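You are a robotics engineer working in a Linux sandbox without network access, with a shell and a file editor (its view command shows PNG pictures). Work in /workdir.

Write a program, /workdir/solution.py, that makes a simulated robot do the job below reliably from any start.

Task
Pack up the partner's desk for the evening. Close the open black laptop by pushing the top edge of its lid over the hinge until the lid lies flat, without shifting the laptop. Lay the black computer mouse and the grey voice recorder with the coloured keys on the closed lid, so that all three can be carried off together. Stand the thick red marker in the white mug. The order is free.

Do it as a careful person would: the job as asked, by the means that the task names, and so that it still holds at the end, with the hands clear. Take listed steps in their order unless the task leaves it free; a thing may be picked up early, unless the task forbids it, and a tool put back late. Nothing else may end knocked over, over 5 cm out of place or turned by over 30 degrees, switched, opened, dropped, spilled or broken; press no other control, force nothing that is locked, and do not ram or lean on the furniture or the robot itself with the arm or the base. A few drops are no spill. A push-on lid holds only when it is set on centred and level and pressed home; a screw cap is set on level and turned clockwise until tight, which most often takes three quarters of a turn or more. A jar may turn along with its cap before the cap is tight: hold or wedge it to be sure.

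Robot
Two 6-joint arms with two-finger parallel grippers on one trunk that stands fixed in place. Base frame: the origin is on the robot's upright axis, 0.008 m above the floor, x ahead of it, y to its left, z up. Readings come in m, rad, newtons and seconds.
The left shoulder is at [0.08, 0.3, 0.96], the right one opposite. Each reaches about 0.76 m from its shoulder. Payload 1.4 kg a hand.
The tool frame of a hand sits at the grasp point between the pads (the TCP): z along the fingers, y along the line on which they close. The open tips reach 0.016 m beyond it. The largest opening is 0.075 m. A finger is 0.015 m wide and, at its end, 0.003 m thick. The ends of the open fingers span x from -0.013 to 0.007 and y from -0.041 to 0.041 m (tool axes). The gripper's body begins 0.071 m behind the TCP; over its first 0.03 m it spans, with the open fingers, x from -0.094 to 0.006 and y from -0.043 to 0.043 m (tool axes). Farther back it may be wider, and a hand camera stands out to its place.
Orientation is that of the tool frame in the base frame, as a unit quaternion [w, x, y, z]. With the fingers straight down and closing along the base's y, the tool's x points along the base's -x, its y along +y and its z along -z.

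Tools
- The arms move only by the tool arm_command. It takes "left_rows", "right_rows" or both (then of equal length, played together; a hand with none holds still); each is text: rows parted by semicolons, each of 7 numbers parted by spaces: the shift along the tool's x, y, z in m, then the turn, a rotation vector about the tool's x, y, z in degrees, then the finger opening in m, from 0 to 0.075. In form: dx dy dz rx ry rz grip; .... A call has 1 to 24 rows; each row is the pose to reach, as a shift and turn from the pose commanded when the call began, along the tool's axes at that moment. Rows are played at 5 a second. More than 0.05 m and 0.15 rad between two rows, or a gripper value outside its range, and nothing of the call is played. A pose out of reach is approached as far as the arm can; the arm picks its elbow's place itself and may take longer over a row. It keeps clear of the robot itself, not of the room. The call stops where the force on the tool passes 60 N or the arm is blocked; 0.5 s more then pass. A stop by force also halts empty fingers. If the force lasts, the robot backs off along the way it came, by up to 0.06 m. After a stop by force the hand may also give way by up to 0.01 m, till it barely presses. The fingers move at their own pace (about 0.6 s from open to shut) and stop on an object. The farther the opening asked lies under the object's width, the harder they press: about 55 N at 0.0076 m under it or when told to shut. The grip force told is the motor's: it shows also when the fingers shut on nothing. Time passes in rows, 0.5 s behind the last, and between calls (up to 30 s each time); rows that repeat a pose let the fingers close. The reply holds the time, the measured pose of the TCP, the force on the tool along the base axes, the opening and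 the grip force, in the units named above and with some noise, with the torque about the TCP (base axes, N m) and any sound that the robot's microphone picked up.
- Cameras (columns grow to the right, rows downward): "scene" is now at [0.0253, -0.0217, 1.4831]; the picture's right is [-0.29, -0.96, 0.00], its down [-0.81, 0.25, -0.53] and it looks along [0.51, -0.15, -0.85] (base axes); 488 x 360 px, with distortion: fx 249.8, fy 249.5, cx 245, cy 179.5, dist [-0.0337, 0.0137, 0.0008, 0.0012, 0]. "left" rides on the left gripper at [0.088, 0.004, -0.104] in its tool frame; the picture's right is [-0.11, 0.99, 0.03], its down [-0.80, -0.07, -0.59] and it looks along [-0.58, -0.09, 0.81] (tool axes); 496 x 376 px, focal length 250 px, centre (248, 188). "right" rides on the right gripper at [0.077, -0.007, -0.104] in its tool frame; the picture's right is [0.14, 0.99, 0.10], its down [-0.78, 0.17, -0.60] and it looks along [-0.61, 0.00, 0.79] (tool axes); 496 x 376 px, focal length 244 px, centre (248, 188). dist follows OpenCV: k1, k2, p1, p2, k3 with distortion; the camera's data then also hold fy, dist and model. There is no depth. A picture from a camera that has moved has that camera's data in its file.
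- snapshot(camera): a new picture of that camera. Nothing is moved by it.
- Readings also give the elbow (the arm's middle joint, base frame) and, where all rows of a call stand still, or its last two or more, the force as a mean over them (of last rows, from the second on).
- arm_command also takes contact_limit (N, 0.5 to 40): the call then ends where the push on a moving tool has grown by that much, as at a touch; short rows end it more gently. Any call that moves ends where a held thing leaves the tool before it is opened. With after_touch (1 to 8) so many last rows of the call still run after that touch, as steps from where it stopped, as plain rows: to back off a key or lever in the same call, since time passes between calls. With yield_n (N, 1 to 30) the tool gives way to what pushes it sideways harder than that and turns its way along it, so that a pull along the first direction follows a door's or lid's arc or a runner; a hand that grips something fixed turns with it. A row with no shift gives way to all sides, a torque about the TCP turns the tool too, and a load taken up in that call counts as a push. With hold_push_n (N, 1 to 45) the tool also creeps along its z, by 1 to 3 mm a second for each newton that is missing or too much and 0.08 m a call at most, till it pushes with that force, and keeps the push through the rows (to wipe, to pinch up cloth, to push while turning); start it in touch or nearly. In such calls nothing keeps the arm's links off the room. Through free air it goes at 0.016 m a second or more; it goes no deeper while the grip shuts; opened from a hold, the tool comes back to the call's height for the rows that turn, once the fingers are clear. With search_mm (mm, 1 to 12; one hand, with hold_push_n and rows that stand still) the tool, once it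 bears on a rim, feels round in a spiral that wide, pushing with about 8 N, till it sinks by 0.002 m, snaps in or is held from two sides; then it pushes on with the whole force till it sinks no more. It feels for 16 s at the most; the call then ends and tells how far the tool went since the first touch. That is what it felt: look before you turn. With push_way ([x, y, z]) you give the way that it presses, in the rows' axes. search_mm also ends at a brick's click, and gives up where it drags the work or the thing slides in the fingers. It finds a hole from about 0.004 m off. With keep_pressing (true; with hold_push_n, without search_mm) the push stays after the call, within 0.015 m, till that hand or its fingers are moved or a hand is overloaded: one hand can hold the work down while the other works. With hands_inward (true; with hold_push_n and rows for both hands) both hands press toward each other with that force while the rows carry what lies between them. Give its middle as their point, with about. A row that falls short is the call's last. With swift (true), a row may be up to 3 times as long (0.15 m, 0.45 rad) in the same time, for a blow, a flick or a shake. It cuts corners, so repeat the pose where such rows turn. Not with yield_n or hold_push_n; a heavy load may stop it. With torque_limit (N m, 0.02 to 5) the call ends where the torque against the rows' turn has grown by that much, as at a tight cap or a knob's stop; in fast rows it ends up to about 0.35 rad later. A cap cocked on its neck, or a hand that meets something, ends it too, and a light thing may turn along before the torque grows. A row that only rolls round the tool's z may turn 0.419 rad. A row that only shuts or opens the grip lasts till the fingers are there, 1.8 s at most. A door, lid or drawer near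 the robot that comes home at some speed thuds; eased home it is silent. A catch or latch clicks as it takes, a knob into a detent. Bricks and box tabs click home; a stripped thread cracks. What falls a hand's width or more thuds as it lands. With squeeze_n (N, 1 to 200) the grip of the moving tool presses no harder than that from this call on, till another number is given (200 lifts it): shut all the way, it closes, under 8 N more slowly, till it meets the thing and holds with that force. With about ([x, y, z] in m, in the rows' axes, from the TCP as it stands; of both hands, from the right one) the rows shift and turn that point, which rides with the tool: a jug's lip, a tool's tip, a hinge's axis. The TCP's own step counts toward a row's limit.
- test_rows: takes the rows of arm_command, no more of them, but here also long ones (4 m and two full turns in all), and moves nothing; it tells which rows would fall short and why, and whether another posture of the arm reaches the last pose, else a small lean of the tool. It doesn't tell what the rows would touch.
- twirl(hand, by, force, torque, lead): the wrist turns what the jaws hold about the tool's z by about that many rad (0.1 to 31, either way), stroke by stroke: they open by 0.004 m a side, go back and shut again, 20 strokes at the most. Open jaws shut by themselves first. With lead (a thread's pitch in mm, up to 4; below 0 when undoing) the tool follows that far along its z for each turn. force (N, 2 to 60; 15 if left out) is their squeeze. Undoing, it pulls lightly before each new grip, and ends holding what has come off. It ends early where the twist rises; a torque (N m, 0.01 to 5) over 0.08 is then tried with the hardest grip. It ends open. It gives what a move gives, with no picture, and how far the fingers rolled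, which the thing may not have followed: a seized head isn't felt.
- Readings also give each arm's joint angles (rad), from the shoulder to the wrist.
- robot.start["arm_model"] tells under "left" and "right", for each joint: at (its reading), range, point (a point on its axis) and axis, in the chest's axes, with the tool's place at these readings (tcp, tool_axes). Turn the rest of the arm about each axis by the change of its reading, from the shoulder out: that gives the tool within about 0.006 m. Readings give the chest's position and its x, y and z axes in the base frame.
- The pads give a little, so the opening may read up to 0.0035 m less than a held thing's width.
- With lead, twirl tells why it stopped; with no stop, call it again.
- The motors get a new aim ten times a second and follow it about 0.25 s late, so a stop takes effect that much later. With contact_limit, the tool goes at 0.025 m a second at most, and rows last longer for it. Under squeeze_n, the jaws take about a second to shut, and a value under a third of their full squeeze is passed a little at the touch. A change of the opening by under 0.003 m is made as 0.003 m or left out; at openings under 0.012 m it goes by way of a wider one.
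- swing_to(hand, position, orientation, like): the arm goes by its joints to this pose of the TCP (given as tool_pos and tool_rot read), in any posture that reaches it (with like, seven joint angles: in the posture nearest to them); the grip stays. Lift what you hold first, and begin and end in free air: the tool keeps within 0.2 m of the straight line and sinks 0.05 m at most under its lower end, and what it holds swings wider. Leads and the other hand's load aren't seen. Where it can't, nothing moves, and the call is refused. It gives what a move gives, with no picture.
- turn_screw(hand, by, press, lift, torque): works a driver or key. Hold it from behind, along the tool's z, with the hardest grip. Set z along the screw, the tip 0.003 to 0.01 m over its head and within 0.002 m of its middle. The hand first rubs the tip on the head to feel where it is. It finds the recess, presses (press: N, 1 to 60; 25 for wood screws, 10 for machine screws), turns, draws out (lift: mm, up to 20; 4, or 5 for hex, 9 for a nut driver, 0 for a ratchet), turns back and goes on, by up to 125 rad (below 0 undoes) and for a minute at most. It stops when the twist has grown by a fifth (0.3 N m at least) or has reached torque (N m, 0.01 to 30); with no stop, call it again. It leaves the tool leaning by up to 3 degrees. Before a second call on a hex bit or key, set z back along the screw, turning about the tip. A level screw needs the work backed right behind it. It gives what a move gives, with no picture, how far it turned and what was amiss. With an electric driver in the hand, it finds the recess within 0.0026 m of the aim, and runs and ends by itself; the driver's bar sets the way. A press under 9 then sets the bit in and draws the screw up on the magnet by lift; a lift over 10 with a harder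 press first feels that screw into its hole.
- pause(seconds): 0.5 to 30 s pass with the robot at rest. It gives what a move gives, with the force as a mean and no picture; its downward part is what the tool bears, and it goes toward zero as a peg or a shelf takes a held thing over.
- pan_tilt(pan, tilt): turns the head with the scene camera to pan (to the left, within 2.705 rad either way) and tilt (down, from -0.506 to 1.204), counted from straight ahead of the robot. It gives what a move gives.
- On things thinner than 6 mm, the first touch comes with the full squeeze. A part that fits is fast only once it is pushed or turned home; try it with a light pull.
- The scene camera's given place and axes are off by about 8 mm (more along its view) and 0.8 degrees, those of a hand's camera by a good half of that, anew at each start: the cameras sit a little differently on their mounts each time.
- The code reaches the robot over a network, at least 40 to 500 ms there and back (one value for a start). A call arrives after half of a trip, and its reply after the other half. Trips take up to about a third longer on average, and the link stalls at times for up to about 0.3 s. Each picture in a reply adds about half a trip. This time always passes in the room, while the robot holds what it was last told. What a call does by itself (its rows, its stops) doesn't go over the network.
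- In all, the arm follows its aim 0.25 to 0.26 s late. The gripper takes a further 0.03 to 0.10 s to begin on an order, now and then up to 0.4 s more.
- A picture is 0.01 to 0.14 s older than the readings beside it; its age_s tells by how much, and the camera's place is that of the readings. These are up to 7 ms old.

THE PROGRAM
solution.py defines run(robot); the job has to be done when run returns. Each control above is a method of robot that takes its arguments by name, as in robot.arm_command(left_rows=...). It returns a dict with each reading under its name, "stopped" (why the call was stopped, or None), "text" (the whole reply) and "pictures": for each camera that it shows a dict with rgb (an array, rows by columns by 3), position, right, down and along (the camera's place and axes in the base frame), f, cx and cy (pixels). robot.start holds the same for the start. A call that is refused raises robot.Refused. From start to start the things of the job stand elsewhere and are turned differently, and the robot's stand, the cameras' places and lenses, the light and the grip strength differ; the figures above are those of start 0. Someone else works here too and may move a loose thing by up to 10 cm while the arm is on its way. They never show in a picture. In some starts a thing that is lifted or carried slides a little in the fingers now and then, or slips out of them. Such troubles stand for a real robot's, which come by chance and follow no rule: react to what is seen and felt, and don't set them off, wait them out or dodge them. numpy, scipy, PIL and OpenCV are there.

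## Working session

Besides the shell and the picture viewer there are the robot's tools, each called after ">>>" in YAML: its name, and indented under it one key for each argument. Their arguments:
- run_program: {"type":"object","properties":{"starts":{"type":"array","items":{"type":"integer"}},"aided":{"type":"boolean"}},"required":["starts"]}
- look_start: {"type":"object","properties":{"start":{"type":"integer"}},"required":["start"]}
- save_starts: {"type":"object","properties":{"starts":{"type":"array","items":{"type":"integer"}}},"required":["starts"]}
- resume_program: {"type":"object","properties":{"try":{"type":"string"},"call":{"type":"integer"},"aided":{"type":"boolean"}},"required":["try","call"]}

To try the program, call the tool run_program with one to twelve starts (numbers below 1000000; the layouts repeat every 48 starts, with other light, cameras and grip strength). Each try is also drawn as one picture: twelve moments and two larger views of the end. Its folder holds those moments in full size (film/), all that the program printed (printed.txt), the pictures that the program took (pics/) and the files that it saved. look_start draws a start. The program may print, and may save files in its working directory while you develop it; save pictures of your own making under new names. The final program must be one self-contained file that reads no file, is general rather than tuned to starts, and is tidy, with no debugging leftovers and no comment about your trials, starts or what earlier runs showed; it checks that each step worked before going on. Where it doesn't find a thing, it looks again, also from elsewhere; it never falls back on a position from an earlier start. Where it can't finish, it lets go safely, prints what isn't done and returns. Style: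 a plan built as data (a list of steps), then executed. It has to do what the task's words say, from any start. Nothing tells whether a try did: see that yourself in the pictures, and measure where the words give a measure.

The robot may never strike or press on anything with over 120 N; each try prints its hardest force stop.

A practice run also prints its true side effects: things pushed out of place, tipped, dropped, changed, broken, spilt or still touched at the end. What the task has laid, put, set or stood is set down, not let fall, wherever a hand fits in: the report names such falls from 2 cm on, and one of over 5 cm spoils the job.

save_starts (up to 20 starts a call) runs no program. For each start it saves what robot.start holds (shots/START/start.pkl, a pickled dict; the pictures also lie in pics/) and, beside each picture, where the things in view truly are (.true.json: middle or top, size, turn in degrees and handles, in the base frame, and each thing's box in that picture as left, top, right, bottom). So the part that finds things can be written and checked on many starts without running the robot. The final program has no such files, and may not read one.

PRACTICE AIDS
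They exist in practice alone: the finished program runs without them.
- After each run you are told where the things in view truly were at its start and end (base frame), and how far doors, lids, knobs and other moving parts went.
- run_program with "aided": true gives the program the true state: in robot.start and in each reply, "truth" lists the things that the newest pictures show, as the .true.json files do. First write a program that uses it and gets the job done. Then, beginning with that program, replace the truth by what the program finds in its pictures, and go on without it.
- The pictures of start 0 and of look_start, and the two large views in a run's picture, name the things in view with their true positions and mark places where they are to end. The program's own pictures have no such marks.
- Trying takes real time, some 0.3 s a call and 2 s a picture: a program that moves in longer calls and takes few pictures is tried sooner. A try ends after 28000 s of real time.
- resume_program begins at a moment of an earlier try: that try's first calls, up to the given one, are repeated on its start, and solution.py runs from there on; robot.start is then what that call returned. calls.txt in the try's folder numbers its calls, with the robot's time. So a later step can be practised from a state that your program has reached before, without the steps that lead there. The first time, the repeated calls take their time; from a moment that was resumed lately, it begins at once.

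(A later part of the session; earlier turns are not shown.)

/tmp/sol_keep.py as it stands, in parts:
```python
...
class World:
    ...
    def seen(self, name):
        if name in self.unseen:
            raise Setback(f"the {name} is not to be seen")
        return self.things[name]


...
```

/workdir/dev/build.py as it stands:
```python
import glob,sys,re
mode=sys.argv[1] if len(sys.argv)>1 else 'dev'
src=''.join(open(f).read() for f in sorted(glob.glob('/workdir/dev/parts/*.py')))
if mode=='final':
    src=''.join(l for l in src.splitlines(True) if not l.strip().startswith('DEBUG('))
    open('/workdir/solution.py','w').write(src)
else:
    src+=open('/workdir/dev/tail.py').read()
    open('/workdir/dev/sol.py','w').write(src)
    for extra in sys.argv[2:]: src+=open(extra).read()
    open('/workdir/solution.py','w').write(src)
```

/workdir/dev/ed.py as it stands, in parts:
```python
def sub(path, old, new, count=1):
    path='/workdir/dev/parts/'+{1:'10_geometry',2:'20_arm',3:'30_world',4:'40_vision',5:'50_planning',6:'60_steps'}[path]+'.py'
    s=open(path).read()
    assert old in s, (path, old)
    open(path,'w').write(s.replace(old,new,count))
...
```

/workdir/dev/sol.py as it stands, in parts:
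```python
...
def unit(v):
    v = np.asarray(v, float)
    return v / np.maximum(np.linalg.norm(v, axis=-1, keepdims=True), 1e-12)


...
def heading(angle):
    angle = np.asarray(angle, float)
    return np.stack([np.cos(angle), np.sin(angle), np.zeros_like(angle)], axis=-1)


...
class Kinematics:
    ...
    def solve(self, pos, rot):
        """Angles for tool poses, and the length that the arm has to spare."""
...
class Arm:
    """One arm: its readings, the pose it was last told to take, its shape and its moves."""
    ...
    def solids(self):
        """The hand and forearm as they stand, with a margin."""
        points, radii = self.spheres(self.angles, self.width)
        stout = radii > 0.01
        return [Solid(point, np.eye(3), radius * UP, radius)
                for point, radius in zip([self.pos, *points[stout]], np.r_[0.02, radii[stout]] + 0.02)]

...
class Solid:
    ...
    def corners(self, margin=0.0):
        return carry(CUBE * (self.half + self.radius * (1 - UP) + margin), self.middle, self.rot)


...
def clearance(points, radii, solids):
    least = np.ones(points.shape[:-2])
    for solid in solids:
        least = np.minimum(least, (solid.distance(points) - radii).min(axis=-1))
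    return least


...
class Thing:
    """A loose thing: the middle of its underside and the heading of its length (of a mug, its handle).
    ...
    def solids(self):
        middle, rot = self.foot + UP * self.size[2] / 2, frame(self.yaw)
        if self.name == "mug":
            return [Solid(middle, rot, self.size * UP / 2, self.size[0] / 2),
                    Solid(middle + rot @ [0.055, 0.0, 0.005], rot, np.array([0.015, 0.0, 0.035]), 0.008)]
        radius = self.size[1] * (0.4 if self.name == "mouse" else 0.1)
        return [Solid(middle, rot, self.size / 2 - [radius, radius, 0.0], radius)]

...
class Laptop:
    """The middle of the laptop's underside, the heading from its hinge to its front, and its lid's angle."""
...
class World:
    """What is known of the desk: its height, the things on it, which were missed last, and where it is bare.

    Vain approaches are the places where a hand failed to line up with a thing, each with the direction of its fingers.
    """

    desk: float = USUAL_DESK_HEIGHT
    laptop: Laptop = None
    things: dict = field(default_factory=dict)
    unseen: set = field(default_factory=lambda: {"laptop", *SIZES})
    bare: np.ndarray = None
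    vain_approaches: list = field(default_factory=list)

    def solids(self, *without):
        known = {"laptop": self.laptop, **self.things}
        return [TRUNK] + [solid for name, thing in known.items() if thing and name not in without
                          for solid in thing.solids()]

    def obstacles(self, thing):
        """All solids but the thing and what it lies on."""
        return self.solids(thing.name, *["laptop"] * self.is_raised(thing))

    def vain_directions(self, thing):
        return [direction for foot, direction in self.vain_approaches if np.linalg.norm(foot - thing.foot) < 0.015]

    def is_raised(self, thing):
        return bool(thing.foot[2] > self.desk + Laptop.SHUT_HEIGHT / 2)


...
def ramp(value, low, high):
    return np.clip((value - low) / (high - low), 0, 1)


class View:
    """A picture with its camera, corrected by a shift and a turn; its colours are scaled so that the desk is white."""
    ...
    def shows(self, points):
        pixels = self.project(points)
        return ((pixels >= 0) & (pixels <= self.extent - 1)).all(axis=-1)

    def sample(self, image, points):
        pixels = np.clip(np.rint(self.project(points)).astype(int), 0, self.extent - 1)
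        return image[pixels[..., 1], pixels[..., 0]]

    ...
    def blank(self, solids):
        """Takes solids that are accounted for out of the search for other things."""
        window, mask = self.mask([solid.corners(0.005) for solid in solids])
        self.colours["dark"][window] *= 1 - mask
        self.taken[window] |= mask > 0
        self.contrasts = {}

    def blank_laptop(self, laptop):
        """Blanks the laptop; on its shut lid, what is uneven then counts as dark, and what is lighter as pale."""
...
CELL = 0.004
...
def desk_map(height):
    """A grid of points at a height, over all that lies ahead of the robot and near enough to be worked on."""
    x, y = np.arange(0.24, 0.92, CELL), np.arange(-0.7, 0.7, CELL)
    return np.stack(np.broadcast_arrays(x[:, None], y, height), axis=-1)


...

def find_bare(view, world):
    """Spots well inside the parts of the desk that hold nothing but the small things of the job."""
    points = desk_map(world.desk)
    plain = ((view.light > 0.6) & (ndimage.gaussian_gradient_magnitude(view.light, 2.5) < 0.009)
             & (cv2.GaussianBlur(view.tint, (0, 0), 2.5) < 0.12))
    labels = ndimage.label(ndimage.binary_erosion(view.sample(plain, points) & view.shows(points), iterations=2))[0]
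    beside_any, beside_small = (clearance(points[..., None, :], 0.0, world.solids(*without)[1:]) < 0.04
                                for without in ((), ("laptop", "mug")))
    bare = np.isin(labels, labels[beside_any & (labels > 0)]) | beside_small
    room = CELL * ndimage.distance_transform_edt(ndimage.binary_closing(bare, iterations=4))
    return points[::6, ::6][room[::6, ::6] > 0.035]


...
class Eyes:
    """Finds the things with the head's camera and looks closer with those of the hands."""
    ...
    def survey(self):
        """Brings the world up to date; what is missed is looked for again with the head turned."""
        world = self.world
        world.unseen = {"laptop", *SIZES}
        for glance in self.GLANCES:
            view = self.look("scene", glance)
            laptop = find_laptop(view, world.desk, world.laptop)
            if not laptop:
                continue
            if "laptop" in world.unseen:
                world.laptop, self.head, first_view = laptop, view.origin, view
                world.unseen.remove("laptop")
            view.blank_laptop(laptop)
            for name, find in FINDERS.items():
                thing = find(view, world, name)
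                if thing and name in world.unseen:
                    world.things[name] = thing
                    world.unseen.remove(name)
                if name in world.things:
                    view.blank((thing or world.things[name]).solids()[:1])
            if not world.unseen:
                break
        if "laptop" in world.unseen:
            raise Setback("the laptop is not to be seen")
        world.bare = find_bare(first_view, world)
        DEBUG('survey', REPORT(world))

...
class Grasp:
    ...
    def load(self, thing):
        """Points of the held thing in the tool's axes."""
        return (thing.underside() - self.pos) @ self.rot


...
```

View /tmp/m.png

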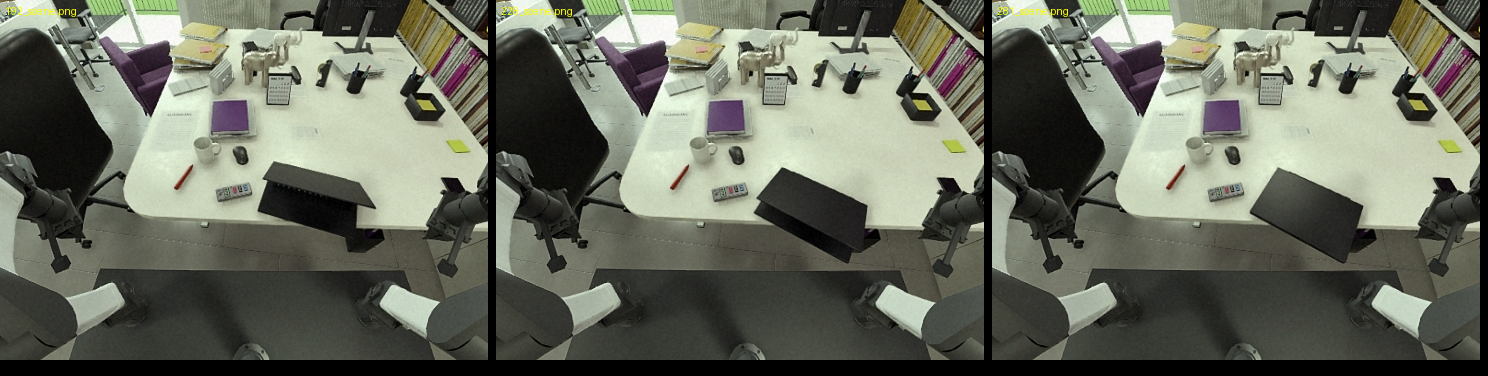

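```bash
cd /workdir/dev; cat > /tmp/l1.py <<'E'
import pickle,sys,numpy as np
log=pickle.load(open('/workdir/runs/%s/log.pkl'%sys.argv[1],'rb'))
side=sys.argv[4]
for i,(n,kw,r) in enumerate(log):
    if int(sys.argv[2])<=i<=int(sys.argv[3]) and n!='test_rows':
        T={t['name']:t for t in r.get('truth',[])}
        l=T.get('partner laptop'); 
        print(i,n,r.get(side+'_tool_pos'),r.get(side+'_force'),l and (l['centre'],l['yaw'],l['tilt'],l['foot_top_z']),T.get('partner laptop lid',{}).get('now'))
E
python3 /tmp/l1.py 055_start1013 163 197 right
```

```text
163 snapshot None None ([0.457, -0.231, 0.761], -108.0, 0, [0.754, 0.769]) 35.1
164 arm_command [0.219, -0.4348, 0.98] [2.4, -1.8, 2.7] ([0.457, -0.231, 0.761], -108.0, 0, [0.754, 0.769]) 35.1
165 arm_command [0.3951, -0.3493, 0.9668] [3.8, 0.0, 1.5] ([0.457, -0.231, 0.761], -108.0, 0, [0.754, 0.769]) 35.1
166 arm_command [0.394, -0.349, 0.9446] [1.4, -0.2, 2.1] ([0.457, -0.231, 0.761], -108.0, 0, [0.754, 0.769]) 35.1
168 arm_command [0.3694, -0.3434, 0.9157] [6.4, -1.6, 4.3] ([0.457, -0.231, 0.761], -108.0, 1, [0.751, 0.772]) 35.1
170 arm_command [0.3692, -0.3444, 0.9157] [4.6, 0.1, 4.4] ([0.457, -0.231, 0.761], -108.0, 1, [0.751, 0.772]) 35.0
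172 arm_command [0.3687, -0.3439, 0.9154] [4.5, -2.1, 6.8] ([0.457, -0.231, 0.761], -108.0, 1, [0.751, 0.772]) 35.0
174 arm_command [0.368, -0.3436, 0.9149] [3.6, -1.7, 8.1] ([0.457, -0.231, 0.761], -108.0, 1, [0.751, 0.772]) 35.0
176 arm_command [0.3676, -0.3433, 0.9146] [5.9, -1.1, 13.9] ([0.457, -0.231, 0.761], -108.0, 1, [0.751, 0.772]) 34.9
178 arm_command [0.3667, -0.343, 0.9143] [3.2, -1.1, 14.4] ([0.456, -0.231, 0.761], -108.0, 1, [0.751, 0.772]) 34.9
180 arm_command [0.3647, -0.3428, 0.9127] [9.0, -1.8, 19.5] ([0.456, -0.231, 0.761], -108.0, 1, [0.751, 0.772]) 34.8
182 arm_command [0.3616, -0.3416, 0.9079] [6.3, -1.5, 18.7] ([0.456, -0.231, 0.761], -108.0, 1, [0.751, 0.772]) 33.2
184 arm_command [0.3567, -0.34, 0.8993] [6.2, -1.5, 18.2] ([0.456, -0.231, 0.761], -108.0, 1, [0.751, 0.772]) 30.5
186 arm_command [0.3511, -0.3381, 0.886] [6.3, -1.9, 18.5] ([0.456, -0.231, 0.761], -108.0, 1, [0.751, 0.772]) 26.2
188 arm_command [0.3441, -0.336, 0.8736] [5.7, -2.3, 18.7] ([0.456, -0.231, 0.761], -108.0, 1, [0.751, 0.772]) 22.6
190 arm_command [0.3265, -0.332, 0.8604] [3.7, -0.5, 17.1] ([0.446, -0.234, 0.761], -111.0, 1, [0.751, 0.772]) 18.8
192 arm_command [0.2766, -0.322, 0.8477] [-0.7, -1.1, 15.2] ([0.414, -0.238, 0.771], -117.0, 10, [0.73, 0.812]) 18.8
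193 arm_command [0.2677, -0.3192, 0.8572] [4.5, 2.2, 4.5] ([0.401, -0.241, 0.762], -121.0, 2, [0.746, 0.777]) 18.7
194 arm_command [0.2777, -0.3204, 0.8744] [0.3, -0.3, -2.4] ([0.401, -0.241, 0.761], -121.0, 0, [0.754, 0.769]) 18.7
195 arm_command [0.2787, -0.32, 0.9144] [2.6, -0.7, -2.6] ([0.401, -0.241, 0.761], -121.0, 0, [0.754, 0.769]) 18.7
196 arm_command [0.2193, -0.4337, 0.9807] [1.7, -1.0, 1.2] ([0.401, -0.241, 0.761], -121.0, 0, [0.754, 0.769]) 18.7
197 snapshot None None ([0.401, -0.241, 0.761], -121.0, 0, [0.754, 0.769]) 18.7
```

```bash
cd /workdir/dev; cat vdata.py | head -40; cat ed.py; cat /workdir/runs/055_start1013/pics/038_scene.json; ls /workdir/runs | awk -F_ '$1>=44' | tr '\n' ' '
```

```text
from common import *
import glob
def parked(first=True):
    seen=set()
    for f in sorted(glob.glob('/workdir/dev/data/scene_*.pkl')):
        s=f.split('_')[2]
        if int(f.split('_')[1])<6 or (first and s in seen): continue
        seen.add(s); yield pickle.load(open(f,'rb'))
def shots(which=None):
    for s in which or starts():
        d,T=load(s); yield dict(pic=d['pictures']['scene'],T=T,start=d,reply=d,name='shot%d'%s)
def sub(path, old, new, count=1):
    path='/workdir/dev/parts/'+{1:'10_geometry',2:'20_arm',3:'30_world',4:'40_vision',5:'50_planning',6:'60_steps'}[path]+'.py'
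    s=open(path).read()
    assert old in s, (path, old)
    open(path,'w').write(s.replace(old,new,count))
def between(path, a, b, new):
    path='/workdir/dev/parts/'+{1:'10_geometry',2:'20_arm',3:'30_world',4:'40_vision',5:'50_planning',6:'60_steps'}[path]+'.py'
    s=open(path).read(); i=s.index(a); j=s.index(b,i) if b else len(s)
    open(path,'w').write(s[:i]+new+s[j:])
{"position": [0.0329, 0.0001, 1.488], "right": [0.0015, -1.0, 0.0], "down": [-0.8122, -0.0012, -0.5834], "along": [0.5834, 0.0009, -0.8122], "f": 212.8, "cx": 248.4, "cy": 179.9, "fy": 213.3, "dist": [-0.0259, -0.005, -0.0008, 0.0006, 0], "model": "radial", "age_s": 0.109}044_start115 044_start163 044_start19 044_start67 045_start115 045_start163 045_start19 045_start67 046_start103 046_start111 046_start116 046_start130 046_start131 046_start98 047_start100 047_start101 047_start104 047_start108 047_start112 047_start122 047_start124 047_start125 047_start130 047_start96 048_start101 048_start104 048_start112 049_start104 049_start117 049_start128 049_start148 049_start152 049_start170 049_start200 049_start99 050_start241 050_start243 050_start246 050_start249 050_start250 050_start251 050_start253 050_start254 050_start257 050_start258 050_start261 050_start262 051_start36 051_start37 051_start38 051_start39 051_start40 051_start41 051_start42 051_start43 051_start44 051_start45 051_start46 051_start47 052_start38 053_start130 053_start359 053_start360 053_start361 053_start363 053_start366 053_start38 054_start1008 054_start1010 054_start1012 054_start1013 054_start1015 054_start1016 054_start1020 054_start1027 054_start1039 054_start1040 054_start1041 054_start1046 055_start1013 055_start1039 
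```

```bash
cd /workdir/dev; python3 build.py dev; cat > desk_data.py <<'E'
import glob,json,pickle,numpy as np,re,io,contextlib
from PIL import Image
import sol
from multiprocessing import Pool
def pic(f):
    p={k:(np.array(v) if isinstance(v,list) else v) for k,v in json.load(open(f[:-4]+'.json')).items()}
    p['rgb']=np.array(Image.open(f).convert('RGB')); return p
class R:
    def __init__(s,p): s.p=p; s.start={'pictures':{'scene':p}}
    def pan_tilt(s,**k): pass
    def snapshot(s,camera): return {'pictures':{'scene':s.p}}
def one(a):
    name,f=a
    p=pic(f); w=sol.World(); e=sol.Eyes(R(p),w)
    with contextlib.redirect_stdout(io.StringIO()):
        try: e.survey()
        except Exception as x: return None
    return name,p,(w.desk,(w.laptop.foot,w.laptop.yaw,w.laptop.angle),{n:(t.foot,t.yaw,t.size) for n,t in w.things.items()})
if __name__=='__main__':
    jobs={}
    for d in sorted(glob.glob('/workdir/runs/0*_start*')):
        n,s=map(int,re.findall(r'(\d+)_start(\d+)',d)[0])
        fs=[f for f in sorted(glob.glob(d+'/pics/*_scene.png')) if not f.endswith('000_scene.png')]
        if n>=25 and fs: jobs[s]=(s,fs[0])
    out=[o for o in Pool(8).map(one,sorted(jobs.values(),key=lambda j:(j[0]%48,j[0]))) if o]
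    pickle.dump(out,open('desk.pkl','wb')); print(len(out),len(jobs),sorted({o[0]%48 for o in out}))
E
nproc; time OMP_NUM_THREADS=1 python3 desk_data.py
```

```text
2
121 121 [0, 1, 2, 3, 4, 5, 6, 7, 8, 9, 10, 11, 12, 13, 14, 15, 16, 17, 18, 19, 20, 21, 22, 23, 24, 25, 26, 27, 28, 29, 30, 31, 32, 33, 34, 35, 36, 37, 38, 39, 40, 41, 42, 43, 44, 45, 46, 47]
real	3m44.988s
user	6m42.392s
sys	0m23.179s
```

```bash
cd /workdir/dev; cat > desk_t.py <<'E'
import pickle,sys,numpy as np,cv2
from sol import *
def load():
    for name,p,(desk,l,th) in pickle.load(open('desk.pkl','rb')):
        w=World(desk,Laptop(*l),{n:Thing(n,*t) for n,t in th.items()},set())
        yield name,p,w
def top(view,world):
    points = desk_map(world.desk)
    plain = ((view.light > 0.6) & (ndimage.gaussian_gradient_magnitude(view.light, 2.5) < 0.009)
             & (cv2.GaussianBlur(view.tint, (0, 0), 2.5) < 0.12))
    labels = ndimage.label(ndimage.binary_erosion(view.sample(plain, points) & view.shows(points), iterations=2))[0]
    beside=clearance(points[..., None, :], 0.0, world.solids()[1:]) < 0.04
    return np.isin(labels, labels[beside & (labels > 0)])
if __name__=='__main__':
    tiles=[];seen=set()
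    for name,p,w in load():
        if name%48 in seen: continue
        seen.add(name%48)
        v=View(p,np.zeros(6),w.desk,2); pts=desk_map(w.desk)
        im=np.ascontiguousarray(v.sample(cv2.resize(p['rgb'],None,fx=2,fy=2),pts))
        m=top(v,w); im[m]=im[m]*[0.7,1,0.7]
        hull=cv2.convexHull(np.int32(np.argwhere(m)[:,::-1])); cv2.polylines(im,[hull],True,(255,0,0),1)
        c=(w.laptop.solids()[0].corners()[:,:2]-pts[0,0,:2])/CELL
        cv2.polylines(im,[cv2.convexHull(np.int32(c[:,::-1]))],True,(255,255,0),1)
        im=np.ascontiguousarray(im[::-1,::-1]); cv2.putText(im,str(name%48),(3,14),0,0.5,(255,0,255),2); tiles.append(im)
    for k in range(2):
        cv2.imwrite('/tmp/d%d.png'%k,np.vstack([np.hstack(tiles[24*k+4*r:24*k+4*r+4]) for r in range(6)])[...,::-1])
E
python3 desk_t.py
```

```text
(no output)
```

View /tmp/d0.png

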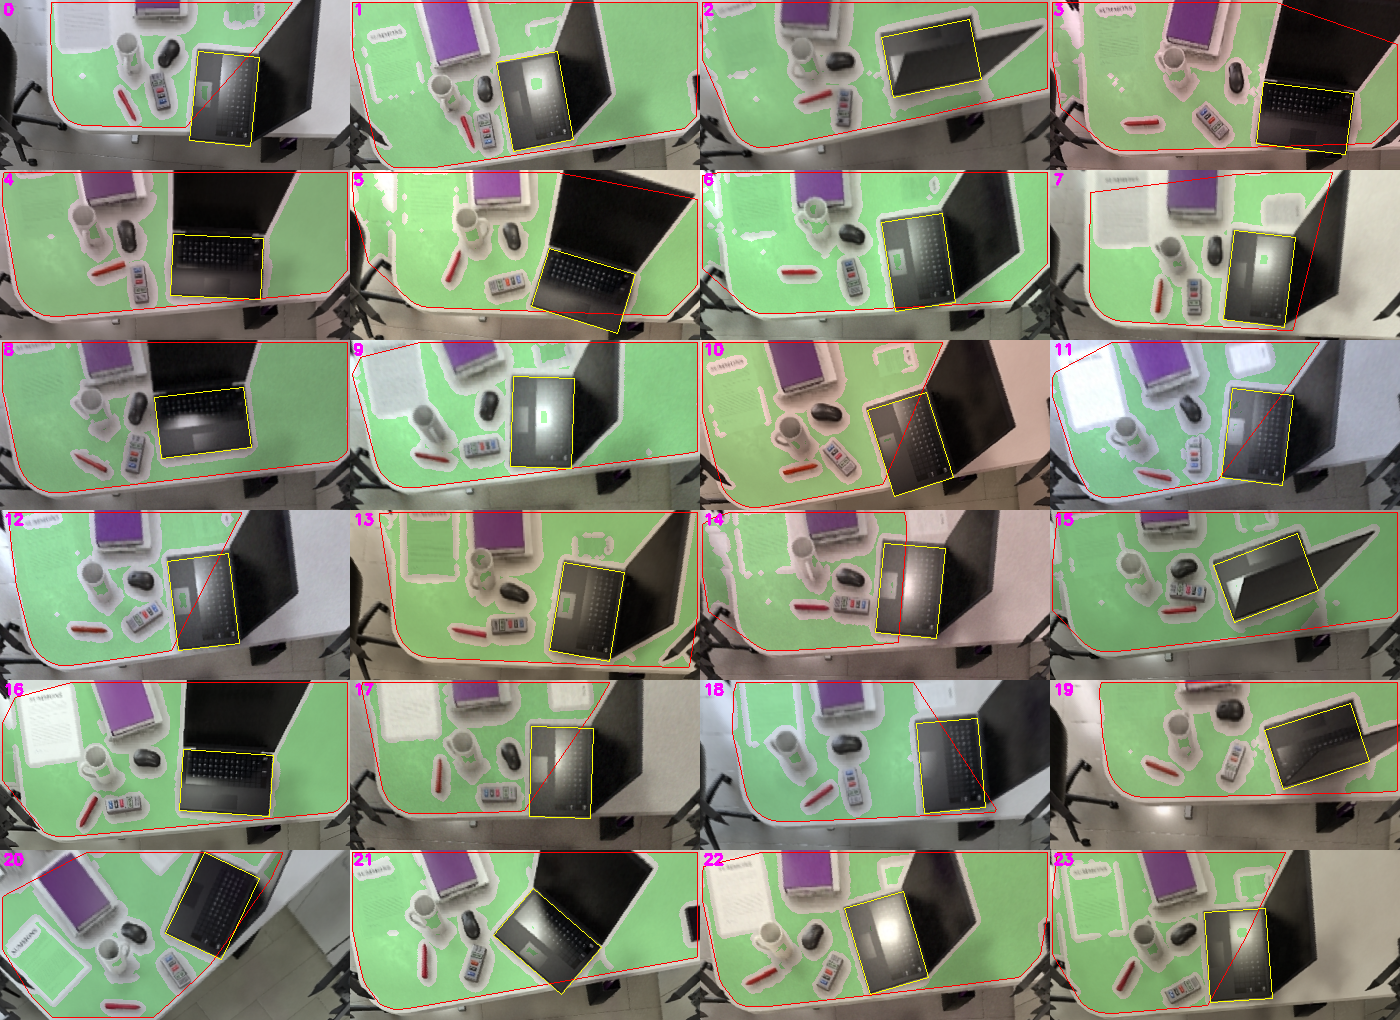

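View /tmp/d1.png

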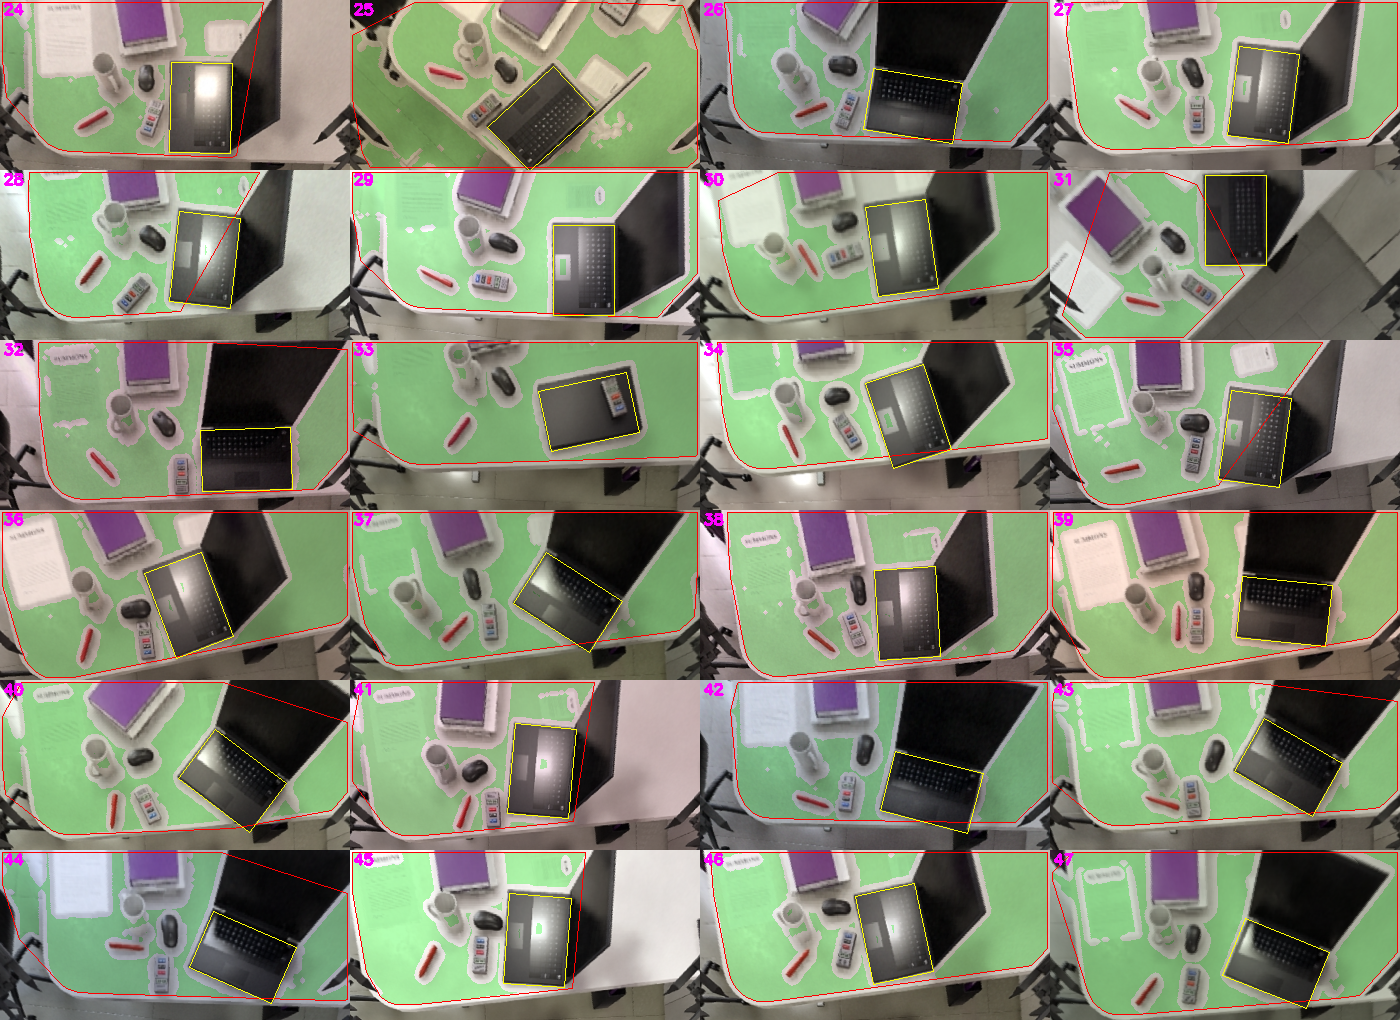

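```bash
cd /workdir; grep -n "STEP" runs/055_start1039/debug.txt | head; awk '/STEP lay the voice/{f=1} f' runs/055_start1039/debug.txt | grep -v -e cand -e "red in" -e snap | cut -c1-200 | head -90
```

```text
1:  # STEP find the laptop
13:  # STEP feel the desk's height
36:  # STEP shut the laptop
65:  # STEP shut the laptop
92:  # STEP lay the voice recorder on the lid
124:  # STEP lay the mouse on the lid
160:  # STEP lay the mouse on the lid
197:  # STEP lay the mouse on the lid
236:  # STEP lay the mouse on the lid
275:  # STEP lay the mouse on the lid
  # STEP lay the voice recorder on the lid
  # transfer cost 3.1989 pick 0.8198 best pick 0.0
  # grasp right tilt 45 lean 0 [ 0.6299 -0.0083  0.7742]
  # inspect recorder [0.17 0.17 0.15] [ 0.7 21.7 27.7] -0.0 rec(-4,9,25|1)
  # inspect recorder [0.21 0.47 0.16] [ 3.9 12.9 20.9] 1.4 rec(0,22,18|2)
  # inspect recorder [0.09 0.39 0.15] [ 2.8 10.8 19.8] 1.1 rec(-2,20,17|2)
  #    sink [ 0.1  1.2 15.3] 0
  #    sink [0.5 1.7 9.8] 0
  #    sink [1.3 1.5 6.6] 0
  #    sink [-0.1  0.4  1.7] 0
  #    sink [ 0.7  1.  -1.3] 0
  #    sink [ 0.5  1.3 -1.7] 5
  #    sink [ 1.3  1.8 -1.9] 9
  # down -0.0019
  # grip 0.0556 [ 1.6  1.7 -1.5]
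  #    sink [ 2.5  1.9 21.9] 12
  #    sink [ 5.9  4.6 21.1] 23
  #    sink [ 6.5  5.3 18.8] 32
  #    sink [ 8.4  5.7 16.9] 39
  # set down 0.0169 0.0556
  # survey L(-2,-21,-3|-1 a0.1/-0.0) rec(-3,-15,-4|1) mug(-4,-13,-3|3) mar(-3,-7,-3|0) mou(-3,-18,-3|-1)
  # STEP lay the mouse on the lid
  # transfer cost 4.1931 pick 0.6251 best pick 0.6251
  # grasp left tilt 38 lean 0 [0.456  0.092  0.7502]
  # inspect mouse [0.38] [-7.1 10.8  5.1] -6.8 mou(-10,-7,2|-8)
  # inspect mouse [0.35] [-7.3  8.9  5.9] -4.6 mou(-10,-9,3|-6)
  # inspect mouse [0.34] [-8.7  7.3  5.2] -10.2 mou(-12,-11,2|-11)
  #    sink [ 5.6 -1.1 44.4] 13
  #    sink [ 4.9 -1.2 32.8] 0
  #    sink [ 1.6  0.  20.5] 0
  #    sink [ 1.2 -0.1 10.4] 0
  #    sink [ 1.1 -0.1  5.3] 0
  #    sink [0.1 0.1 0.8] 0
  #    sink [ 0.4 -0.2 -3. ] 0
  #    sink [ 0.4  0.  -3.3] 5
  #    sink [ 0.6  0.  -3.7] 9
  # down -0.0037
  # grip 0.0635 [-0.1  0.7 -3.9]
  #    sink [ 0.7 -0.7 11. ] 0
  #    sink [ 0.2 -1.1  6.6] 0
  #    sink [1.3 0.1 5.3] 4
  #    sink [2.  0.6 4.9] 8
  #    sink [2.6 0.4 3.9] 12
  # set down 0.0039 0.0634
  # survey L(-2,-21,-3|-1 a0.0/-0.0) rec(-3,-15,-4|-1) mug(-4,-13,-3|3) mar(-3,-7,-3|0) mou(-2,-15,-3|2)
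  # STEP lay the mouse on the lid
  # transfer cost 0.8839 pick 0.5288 best pick 0.0
  # grasp right tilt 38 lean 0 [ 0.6306 -0.1086  0.7742]
  # inspect mouse [0.37] [ 0.  26.9 22. ] -1.7 mou(-2,12,19|1)
  # inspect mouse [0.35] [-0.2 25.4 23.2] -1.1 mou(-3,10,20|1)
  # inspect mouse [0.33] [ 0.  25.9 22. ] -0.6 mou(-2,11,19|2)
  #    sink [ 0.1  0.2 34.6] 0
  #    sink [ 0.4  0.7 24.5] 0
  #    sink [ 0.8  1.4 11.5] 0
  #    sink [-1.1 -0.4  5.2] 0
  #    sink [-1.5 -0.9 -1.2] 0
  #    sink [-1.1 -0.6 -5.3] 0
  #    sink [-0.1 -0.2 -5.7] 5
  #    sink [-0.3  0.2 -5.9] 9
  # down -0.0059
  # grip 0.0622 [ 1.9  2.2 -5. ]
  #    sink [ 2.1 -0.2 16.2] 0
  #    sink [ 6.5  1.8 17. ] 7
  #    sink [ 9.2  3.1 16.3] 13
  #    sink [12.2  4.4 16.5] 20
  #    sink [14.5  5.5 16.5] 26
  #    sink [15.9  6.  16.4] 33
  # set down 0.0164 0.0618
  # call 209 ["right hand out of reach, approached as far as the arm can: row 1 (row 1: the arm can't take that pose from this posture; short by 0.0 m and 0.087 rad)"]
Setback: the right arm did not get to where it was sent
  # survey L(-2,-21,-3|-1 a0.0/-0.0) rec(-3,-17,-4|1) mug(-4,-13,-3|3) mar(-3,-7,-3|0) mou(-4,-20,4|4)
  # STEP lay the mouse on the lid
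  # drag cost -1.0188 3.2901 pitch 63 shift [-49. -49.] twist -57 True
  # grasp right tilt 27 lean 1 [ 0.5982 -0.2671  0.7502]
  # inspect mouse [0.39] [12.3 27.4 19. ] 1.2 mou(8,8,23|5)
  # inspect mouse [0.35] [ 4.7  1.3 12.2] -1.8 mou(13,9,16|2)
  # inspect mouse [0.33] [ 7.8 -2.  13.8] -2.2 mou(16,6,18|1)
  #    sink [-1.2 -1.4 17.8] 8
  #    sink [-1.1 -1.   5.8] 0
  #    sink [0.1 0.2 5.4] 5
  #    sink [2.9 0.8 2.3] 0
  #    sink [1.7 1.1 1.4] 4
  #    sink [4.1 1.5 0.6] 8
  # down 0.0006
  # call 236 ['heard: thud, thud']
  # survey L(-4,-21,-3|-1 a0.0/-0.0) rec(-3,-15,-4|1) mug(-4,-13,-3|3) mar(-3,-6,-3|0) mou(37,832,747|-8) unseen {'mouse'}
  # STEP lay the mouse on the lid
  # search mouse None [[-29.0, -16.0, 0.0]]
  # search mouse None [[0.0, 0.0, 0.0]]
Setback: the mouse is not to be seen
```

```bash
cd /workdir; cat > /tmp/sd.py <<'E'
import glob,re,numpy as np
rows=[]
for f in sorted(glob.glob('/workdir/runs/0[45]*/debug.txt')):
    insp=down=g=None; sinks=[]
    for l in open(f):
        if l.startswith('  # grasp'): g=l.split()[2:]
        m=re.match(r'  # inspect (\w+) \[.*?\] \[(.*?)\]',l)
        if m: insp=(m[1],np.array(m[2].split(),float))
        if l.startswith('  # down'): down=float(l.split()[2])*1000; sinks=[]
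        m=re.match(r'  #    sink \[(.*?)\] (\S+)',l)
        if m: sinks.append(np.r_[np.array(m[1].split(),float),float(m[2])])
        if l.startswith('  # set down') and insp and sinks:
            s=np.array(sinks); h=float(l.split()[3])*1000
            rows.append((f.split('/')[3],insp[0],insp[1][2],down,h,np.hypot(*s[-1,:2]),s[-1,3]))
a=np.array([r[2:] for r in rows])
print(len(a)); print('corr set-down height vs (dz+down)',np.corrcoef(a[:,0]+a[:,1],a[:,2])[0,1],np.polyfit(a[:,0]+a[:,1],a[:,2],1))
print('height pct',np.percentile(a[:,2],[0,5,25,50,75,95,100])); print('slide pct',np.percentile(a[:,3],[25,50,75,95,100])); print('lag pct',np.percentile(a[:,4],[25,50,75,95,100]))
p=np.polyfit(a[:,0]+a[:,1],a[:,2],1); print('resid',np.percentile(a[:,2]-np.polyval(p,a[:,0]+a[:,1]),[0,5,25,50,75,95,100]))
for r in sorted(rows,key=lambda r:-r[5])[:10]: print(r[:2],np.round(r[2:],1))
E
python3 /tmp/sd.py
```

```text
132
corr set-down height vs (dz+down) 0.7017956660310838 [0.60580744 1.59674849]
height pct [-9.3   -6.435 -3.025 -0.25   5.325 10.425 19.4  ]
slide pct [ 1.70660056  3.98447284  6.64529284 12.7968864  18.95257238]
lag pct [ 9. 11. 14. 33. 39.]
resid [-8.37849072 -5.04699709 -2.85432616 -0.57019728  1.93697285  7.60295301
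 13.08165196]
('047_start130', 'mouse') [ 2.2 -2.2  9.1 19.  37. ]
('040_start74', 'mouse') [ 3.6 -5.2 12.1 18.7 38. ]
('055_start1039', 'mouse') [22.  -5.9 16.4 17.  33. ]
('046_start130', 'mouse') [ 10.8 -11.2   7.6  17.   36. ]
('047_start100', 'recorder') [18.3  0.3 19.4 16.3 29. ]
('040_start81', 'recorder') [10.9 -6.5  6.5 15.4 31. ]
('053_start360', 'recorder') [-9.6  5.5  3.6 13.3 30. ]
('053_start363', 'mouse') [ 1.3  4.6  7.1 12.4 34. ]
('053_start38', 'recorder') [ 9.2  1.7  5.6 11.7 31. ]
('040_start80', 'mouse') [-5.9  4.1 -2.4 11.1 13. ]
```

```bash
cd /workdir/dev; cat > /tmp/l2.py <<'E'
import pickle,sys,numpy as np
sys.path.insert(0,'/workdir/dev')
from sol import *
log=pickle.load(open('/workdir/runs/055_start1039/log.pkl','rb'))
class R: start=log[0][2]
arm=Arm(R,'right'); print(np.round(arm.kin.low,2),np.round(arm.kin.high,2))
for i in range(199,214):
    n,kw,r=log[i]
    if 'right_tool_pos' not in r: continue
    arm.reply=r
    T={t['name']:t for t in r.get('truth',[])}
    print(i,n,arm.pos,np.round(arm.angles,2),round(float(arm.kin.solve(arm.pos,arm.rot)[1]),3),r['right_force'],r['right_width'],T.get('computer mouse',{}).get('centre'),str(kw)[:100])
E
python3 /tmp/l2.py; grep -h "out of reach" /workdir/runs/0[45]*/debug.txt | cut -c1-200 | sed 's/.*row [0-9]*: //' | sort | uniq -c | sort -rn | head -20; grep -c "did not get to where" /workdir/runs/0[45]*/printed.txt | grep -v ":0"
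```

```text
[-2.58 -3.11 -0.21 -1.3  -1.54 -2.06] [3.02 0.49 2.81 1.78 1.54 2.06]
199 arm_command [0.4557 0.1286 0.7865] [ 0.77 -0.54  0.9   0.62 -0.29 -0.4 ] 0.051 [0.6, 0.0, 1.1] 0.0622 [0.46, 0.117, 0.773] {'right_rows': '0.00000 0.00000 0.00000 0.00000 0.00000 0.00000 0.00000; 0.00000 0.00000 0.00000 0.0
200 arm_command [0.45   0.1222 0.8147] [ 0.77 -0.58  0.84  0.76 -0.29 -0.41] 0.045 [-0.4, -1.2, -3.2] 0.0622 [0.454, 0.111, 0.8] {'right_rows': '-0.01099 0.00008 -0.01479 -0.00000 0.00000 0.00000 0.00000; -0.02199 0.00016 -0.0295
201 arm_command [ 0.6285 -0.0884  0.8398] [ 0.39 -0.5   0.61  0.85  0.22  0.3 ] 0.024 [7.0, 3.8, 0.3] 0.0622 [0.631, -0.092, 0.828] {'right_rows': '-0.00000 0.00000 0.00000 -0.00000 -0.00000 0.00000 0.00000; -0.00759 -0.00005 -0.009
202 arm_command [ 0.6311 -0.0945  0.8167] [ 0.39 -0.48  0.66  0.77  0.23  0.31] 0.028 [4.9, 3.6, 0.0] 0.0622 [0.634, -0.099, 0.805] {'right_rows': '0.00632 -0.00229 0.01046 0.31335 -0.15158 0.26400 0.00000; 0.01292 -0.00474 0.02065 
203 arm_command [ 0.6332 -0.0932  0.8097] [ 0.39 -0.47  0.68  0.73  0.23  0.31] 0.029 [4.2, 1.7, 2.0] 0.0622 [0.637, -0.098, 0.799] {'right_rows': '0.00737 0.00092 0.00946 -0.00000 0.00000 -0.00000 0.00000'}
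204 arm_command [ 0.6376 -0.0912  0.8105] [ 0.39 -0.47  0.68  0.7   0.23  0.31] 0.03 [5.0, 2.2, 3.4] 0.0619 [0.642, -0.096, 0.8] {'right_rows': '0.00479 0.00011 0.00409 -0.00000 0.00000 -0.00000 0.00000'}
205 arm_command [ 0.6403 -0.0899  0.8098] [ 0.39 -0.47  0.69  0.68  0.23  0.31] 0.031 [6.1, 2.5, 4.6] 0.0618 [0.645, -0.095, 0.8] {'right_rows': '0.00427 0.00002 0.00551 -0.00000 0.00000 -0.00000 0.00000'}
206 arm_command [ 0.6433 -0.0886  0.81  ] [ 0.39 -0.47  0.7   0.66  0.23  0.31] 0.031 [4.5, 1.2, 5.2] 0.0618 [0.648, -0.094, 0.8] {'right_rows': '0.00384 0.00002 0.00495 -0.00000 0.00000 0.00000 0.00000'}
207 arm_command [ 0.6456 -0.0875  0.81  ] [ 0.39 -0.47  0.7   0.64  0.23  0.31] 0.031 [3.3, 1.2, 7.1] 0.0618 [0.65, -0.093, 0.8] {'right_rows': '0.00396 0.00002 0.00511 -0.00000 0.00000 -0.00000 0.00000'}
208 arm_command [ 0.647  -0.087   0.8099] [ 0.39 -0.47  0.7   0.63  0.23  0.31] 0.032 [0.7, 0.6, 6.8] 0.0618 [0.652, -0.092, 0.801] {'right_rows': '0.00396 0.00002 0.00511 -0.00000 0.00000 -0.00000 0.00000'}
209 arm_command [ 0.6477 -0.086   0.8118] [ 0.39 -0.47  0.71  0.62  0.23  0.31] 0.032 [3.8, 1.0, 1.2] 0.075 [0.653, -0.092, 0.798] {'right_rows': '0.00000 0.00000 0.00000 0.00000 0.00000 0.00000 0.07500; 0.00000 0.00000 0.00000 0.0
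210 swing_to [ 0.647  -0.0862  0.8115] [ 0.39 -0.47  0.71  0.62  0.23  0.31] 0.032 [-4.1, -1.8, -0.6] 0.075 [0.653, -0.092, 0.798] {'hand': 'right', 'position': [0.6476999999999997, -0.08600000000000008, 0.8118], 'orientation': [0.
211 arm_command [ 0.5002 -0.3815  0.8931] [-0.15 -1.14  1.43  0.78  0.12  0.16] 0.127 [6.1, -0.8, -0.4] 0.075 [0.652, -0.198, 0.773] {'right_rows': '-0.00000 -0.00000 -0.00000 -0.00000 0.00000 -0.00000 0.07500; -0.00000 -0.00000 -0.0
212 arm_command [ 0.2217 -0.4352  0.9791] [-0.69 -1.9   1.85  1.34  0.01  0.01] 0.205 [3.2, -1.0, 1.7] 0.075 [0.652, -0.198, 0.773] {'right_rows': '0.01196 -0.02384 -0.01448 0.90806 1.30368 1.56713 0.07500; 0.02532 -0.04580 -0.02980
     60 Setback: the lid's top edge is out of reach
      7 the arm would meet the robot's body; short by 0.0 m and 0.0 rad)"]
      1 the arm would meet the other arm; short by 0.01 m and 0.017 rad)']
      1 the arm is stretched; short by 0.018 m and 0.0 rad)']
      1 the arm is stretched; short by 0.007 m and 0.0 rad)']
      1 the arm is stretched; short by 0.004 m and 0.0 rad)']
      1 the arm is stretched; short by 0.0 m and 0.0 rad)', 'stopped in row 4 (right hand): the arm was blocked (hand on
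      1 the arm can't take that pose from this posture; short by 0.0 m and 0.087 rad)"]
      1 the arm can't take that pose from this posture; short by 0.0 m and 0.07 rad)"]
      1 joint 4 at its end (1 is at the shoulder); short by 0.02 m and 0.052 rad)']
      1 joint 3, 4 at its end (1 is at the shoulder); short by 0.011 m and 0.035 rad)']
/workdir/runs/040_start64/printed.txt:1
/workdir/runs/040_start80/printed.txt:1
/workdir/runs/042_start81/printed.txt:1
/workdir/runs/046_start116/printed.txt:1
/workdir/runs/047_start101/printed.txt:1
/workdir/runs/047_start104/printed.txt:2
/workdir/runs/048_start104/printed.txt:2
/workdir/runs/048_start112/printed.txt:1
/workdir/runs/049_start104/printed.txt:2
/workdir/runs/054_start1012/printed.txt:1
/workdir/runs/054_start1039/printed.txt:2
/workdir/runs/054_start1040/printed.txt:2
/workdir/runs/055_start1039/printed.txt:1
```

```bash
cd /workdir/runs; for r in 054_start1012 054_start1040 054_start1039; do echo == $r; cat $r/printed.txt | cut -c1-160; grep -n -i -e "reach" -e swing_to $r/calls.txt | cut -c1-260; done; head -5 054_start1040/calls.txt | cut -c1-200; grep -B3 -A2 "can't take that pose" 0[45]*/debug.txt | cut -c1-200 | head -8
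```

```text
== 054_start1012
Setback: the right arm did not get to where it was sent
The desk is packed up.
1:1 0.9 s swing_to
2:2 1.9 s swing_to
175:175 288.4 s swing_to
== 054_start1040
Setback: the left arm did not get to where it was sent
Setback: the right arm did not get to where it was sent
The desk is packed up.
1:1 0.8 s swing_to
2:2 1.5 s swing_to
114:114 111.1 s swing_to
208:208 197.6 s swing_to
209:209 198.3 s swing_to
== 054_start1039
Setback: the right arm did not get to where it was sent
Setback: the mouse is no longer where it was seen
Setback: the right arm did not get to where it was sent
Setback: the mouse is no longer where it was seen
Setback: the fingers did not close on the sides of the mouse
Setback: the mouse is not to be seen
Setback: the mouse is not to be seen
Setback: the mouse is no longer where it was seen
Not done: lay the mouse on the lid
1:1 0.8 s swing_to
2:2 1.7 s swing_to
224:224 289.3 s swing_to
275:275 358.0 s swing_to
1 0.8 s swing_to
2 1.5 s swing_to
3 5.3 s arm_command
4 9.0 s arm_command
5 10.2 s pan_tilt
047_start100/debug.txt-  #    sink [ 7.2  2.4 19.6] 20
047_start100/debug.txt-  #    sink [15.6  4.6 19.4] 29
047_start100/debug.txt-  # set down 0.0194 0.0556
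047_start100/debug.txt:  # call 157 ["right hand out of reach, approached as far as the arm can: row 1 (row 1: the arm can't take that pose from this posture; short by 0.0 m and 0.07 rad)"]
047_start100/debug.txt-  #    snap 161 scene
047_start100/debug.txt-  #    cand laptop known 0.56679606 0.0024
--
055_start1039/debug.txt-  #    sink [14.5  5.5 16.5] 26
```

```bash
cd /workdir/dev; grep -l "laptop is not to be seen" /workdir/runs/0[345]*/printed.txt; cat > /tmp/e1.py <<'E'
import sys; sys.path.insert(0,'/workdir/dev')
from ed import *
sub(3,'''    """What is known of the desk: its height, the things on it, which were missed last, and where it is bare.

    Vain approaches''','''    """What is known of the desk: its height, the things on it, which were missed last, and where it is bare.

    The edge is given by its point nearest to the robot's axis.
    Vain approaches''')
sub(3,'''    bare: np.ndarray = None
''','''    edge: np.ndarray = None
    bare: np.ndarray = None
''')
sub(3,'''    def vain_directions(self, thing):''','''    def inset(self, points):
        """How far points lie inside the desk's near edge."""
        return (points - self.edge) @ unit(self.edge)

    def vain_directions(self, thing):''')
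sub(4,'''def find_bare(view, world):''','''def find_edge(view, world):
    """The desk's near edge: of the lines between robot and things, the one at which it turns lighter for longest."""
    points = desk_map(world.desk)
    light = view.sample(view.light, points)
    slopes = np.stack(np.gradient(ndimage.gaussian_filter(light, 1.0)) + (0 * light,), axis=-1)
    clear = ndimage.binary_erosion(view.shows(points) & ~view.sample(view.taken, points), iterations=3)
    steep = clear & (np.linalg.norm(slopes, axis=-1) > 0.015) & (ndimage.maximum_filter(light, 5) > 0.6)
    feet = np.array([thing.foot for thing in [world.laptop, *world.things.values()]])
    ways, distances = heading(np.radians(np.arange(-75, 76))), np.arange(0.1, 0.9, CELL)
    votes = np.array([np.histogram(points[steep] @ way, distances, weights=ramp(slopes[steep] @ way, 0.015, 0.06))[0]
                      * (distances[1:] < np.median(feet @ way) - 0.03) for way in ways])
    way, distance = np.unravel_index(ndimage.uniform_filter1d(votes, 3).argmax(), votes.shape)
    return (distances[distance] + CELL / 2) * ways[way]


def find_bare(view, world):''')
sub(4,'''    room = CELL * ndimage.distance_transform_edt(ndimage.binary_closing(bare, iterations=4))
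''','''    room = CELL * ndimage.distance_transform_edt(ndimage.binary_closing(bare, iterations=4))
    room = np.minimum(room, world.inset(points) - 0.025)
''')
sub(4,'''        world.bare = find_bare(first_view, world)
''','''        world.edge = find_edge(first_view, world)
        world.bare = find_bare(first_view, world)
''')
E
python3 /tmp/e1.py; python3 build.py dev; cat > desk_t2.py <<'E'
from desk_t import *
import time
tiles=[];seen={};
for name,p,w in load():
    v=View(p,np.zeros(6),w.desk,2); pts=desk_map(w.desk)
    v.blank_laptop(w.laptop)
    for t in w.things.values(): v.blank(t.solids()[:1])
    t0=time.time(); w.edge=find_edge(v,w); dt=time.time()-t0
    c=w.laptop.solids()[0].corners()
    seen.setdefault(name%48,[]).append('%d:%.0f/%.0f'%(name,np.degrees(np.arctan2(w.edge[1],w.edge[0])),1000*w.inset(c).min()))
    if len(seen[name%48])>1: continue
    w.bare=find_bare(v,w)
    im=np.ascontiguousarray(v.sample(cv2.resize(p['rgb'],None,fx=2,fy=2),pts))
    im[np.abs(w.inset(pts))<0.002]=[255,0,0]
    for b in np.int32((w.bare-pts[0,0])/CELL+.5): im[b[0],b[1]]=[0,160,0]
    im=np.ascontiguousarray(im[::-1,::-1]); cv2.putText(im,str(name%48),(3,14),0,0.5,(255,0,255),2); tiles.append(im)
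print(dt)
for k,v in seen.items(): print(k,*v)
pick=[0,2,3,5,10,14,15,18,19,20,21,25,26,29,31,33,34,42,45,47]
cv2.imwrite('/tmp/d0.png',np.vstack([np.hstack([tiles[i] for i in pick[4*r:4*r+4]]) for r in range(5)])[...,::-1])
E
python3 desk_t2.py
```

```text
/workdir/runs/054_start1013/printed.txt
0.08118391036987305
0 0:-1/-52 48:-1/-47 96:-1/-44 1008:-2/-48
1 1:8/36 49:9/35 241:9/33
2 2:11/121 50:11/108 98:10/115 1010:11/105
3 3:1/-17 51:1/-17 99:1/-18 243:1/-18
4 4:5/16 52:5/17 100:5/19 148:5/13 1012:5/20
5 5:-3/-48 53:-2/-49 101:-3/-50 1013:-3/-50
6 6:3/2 54:3/7 246:3/8
7 7:-2/26 55:-2/31 103:-1/29 1015:-2/28
8 8:6/106 56:6/102 104:7/104 152:8/110 200:7/110 1016:7/108
9 9:7/17 57:7/19 249:6/20
10 10:10/-34 250:10/-35
11 11:10/-43 251:10/-46
12 12:8/13 60:9/17 108:7/18 1020:8/12
13 13:-3/39 253:-2/33
14 14:3/34 254:4/34
15 15:7/76 63:7/81 111:6/80
16 16:5/26 64:5/31 112:5/27
17 17:1/-11 257:3/-14
18 18:2/33 258:1/33
19 19:0/53 67:0/41 115:0/51 163:1/43 1027:0/48
20 20:42/11 116:43/12
21 21:10/-29 117:10/-30 261:11/-30
22 22:6/23 262:7/21
23 23:4/31 359:5/32
24 24:-2/28 360:-1/27
25 25:-40/25 361:-39/19
26 26:-3/12 74:-1/6 122:-2/6 170:-2/7
27 27:2/19 363:2/13
28 28:3/21 76:4/23 124:3/26
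29 29:-3/13 77:-4/14 125:-4/14
30 30:8/41 366:7/39
31 31:45/-4 1039:44/-8
32 32:2/29 80:3/32 128:4/27 1040:3/27
33 33:2/56 81:2/41 129:1/68 1041:3/46
34 34:5/-24 130:5/-29
35 35:11/-37 131:10/-30
36 36:11/15
37 37:7/-18
38 38:6/30 1046:6/32
39 39:9/15
40 40:5/-36
41 41:5/30
42 42:-1/-24
43 43:4/6
44 44:-2/5
45 45:6/24
46 46:8/34
47 47:4/-9
```

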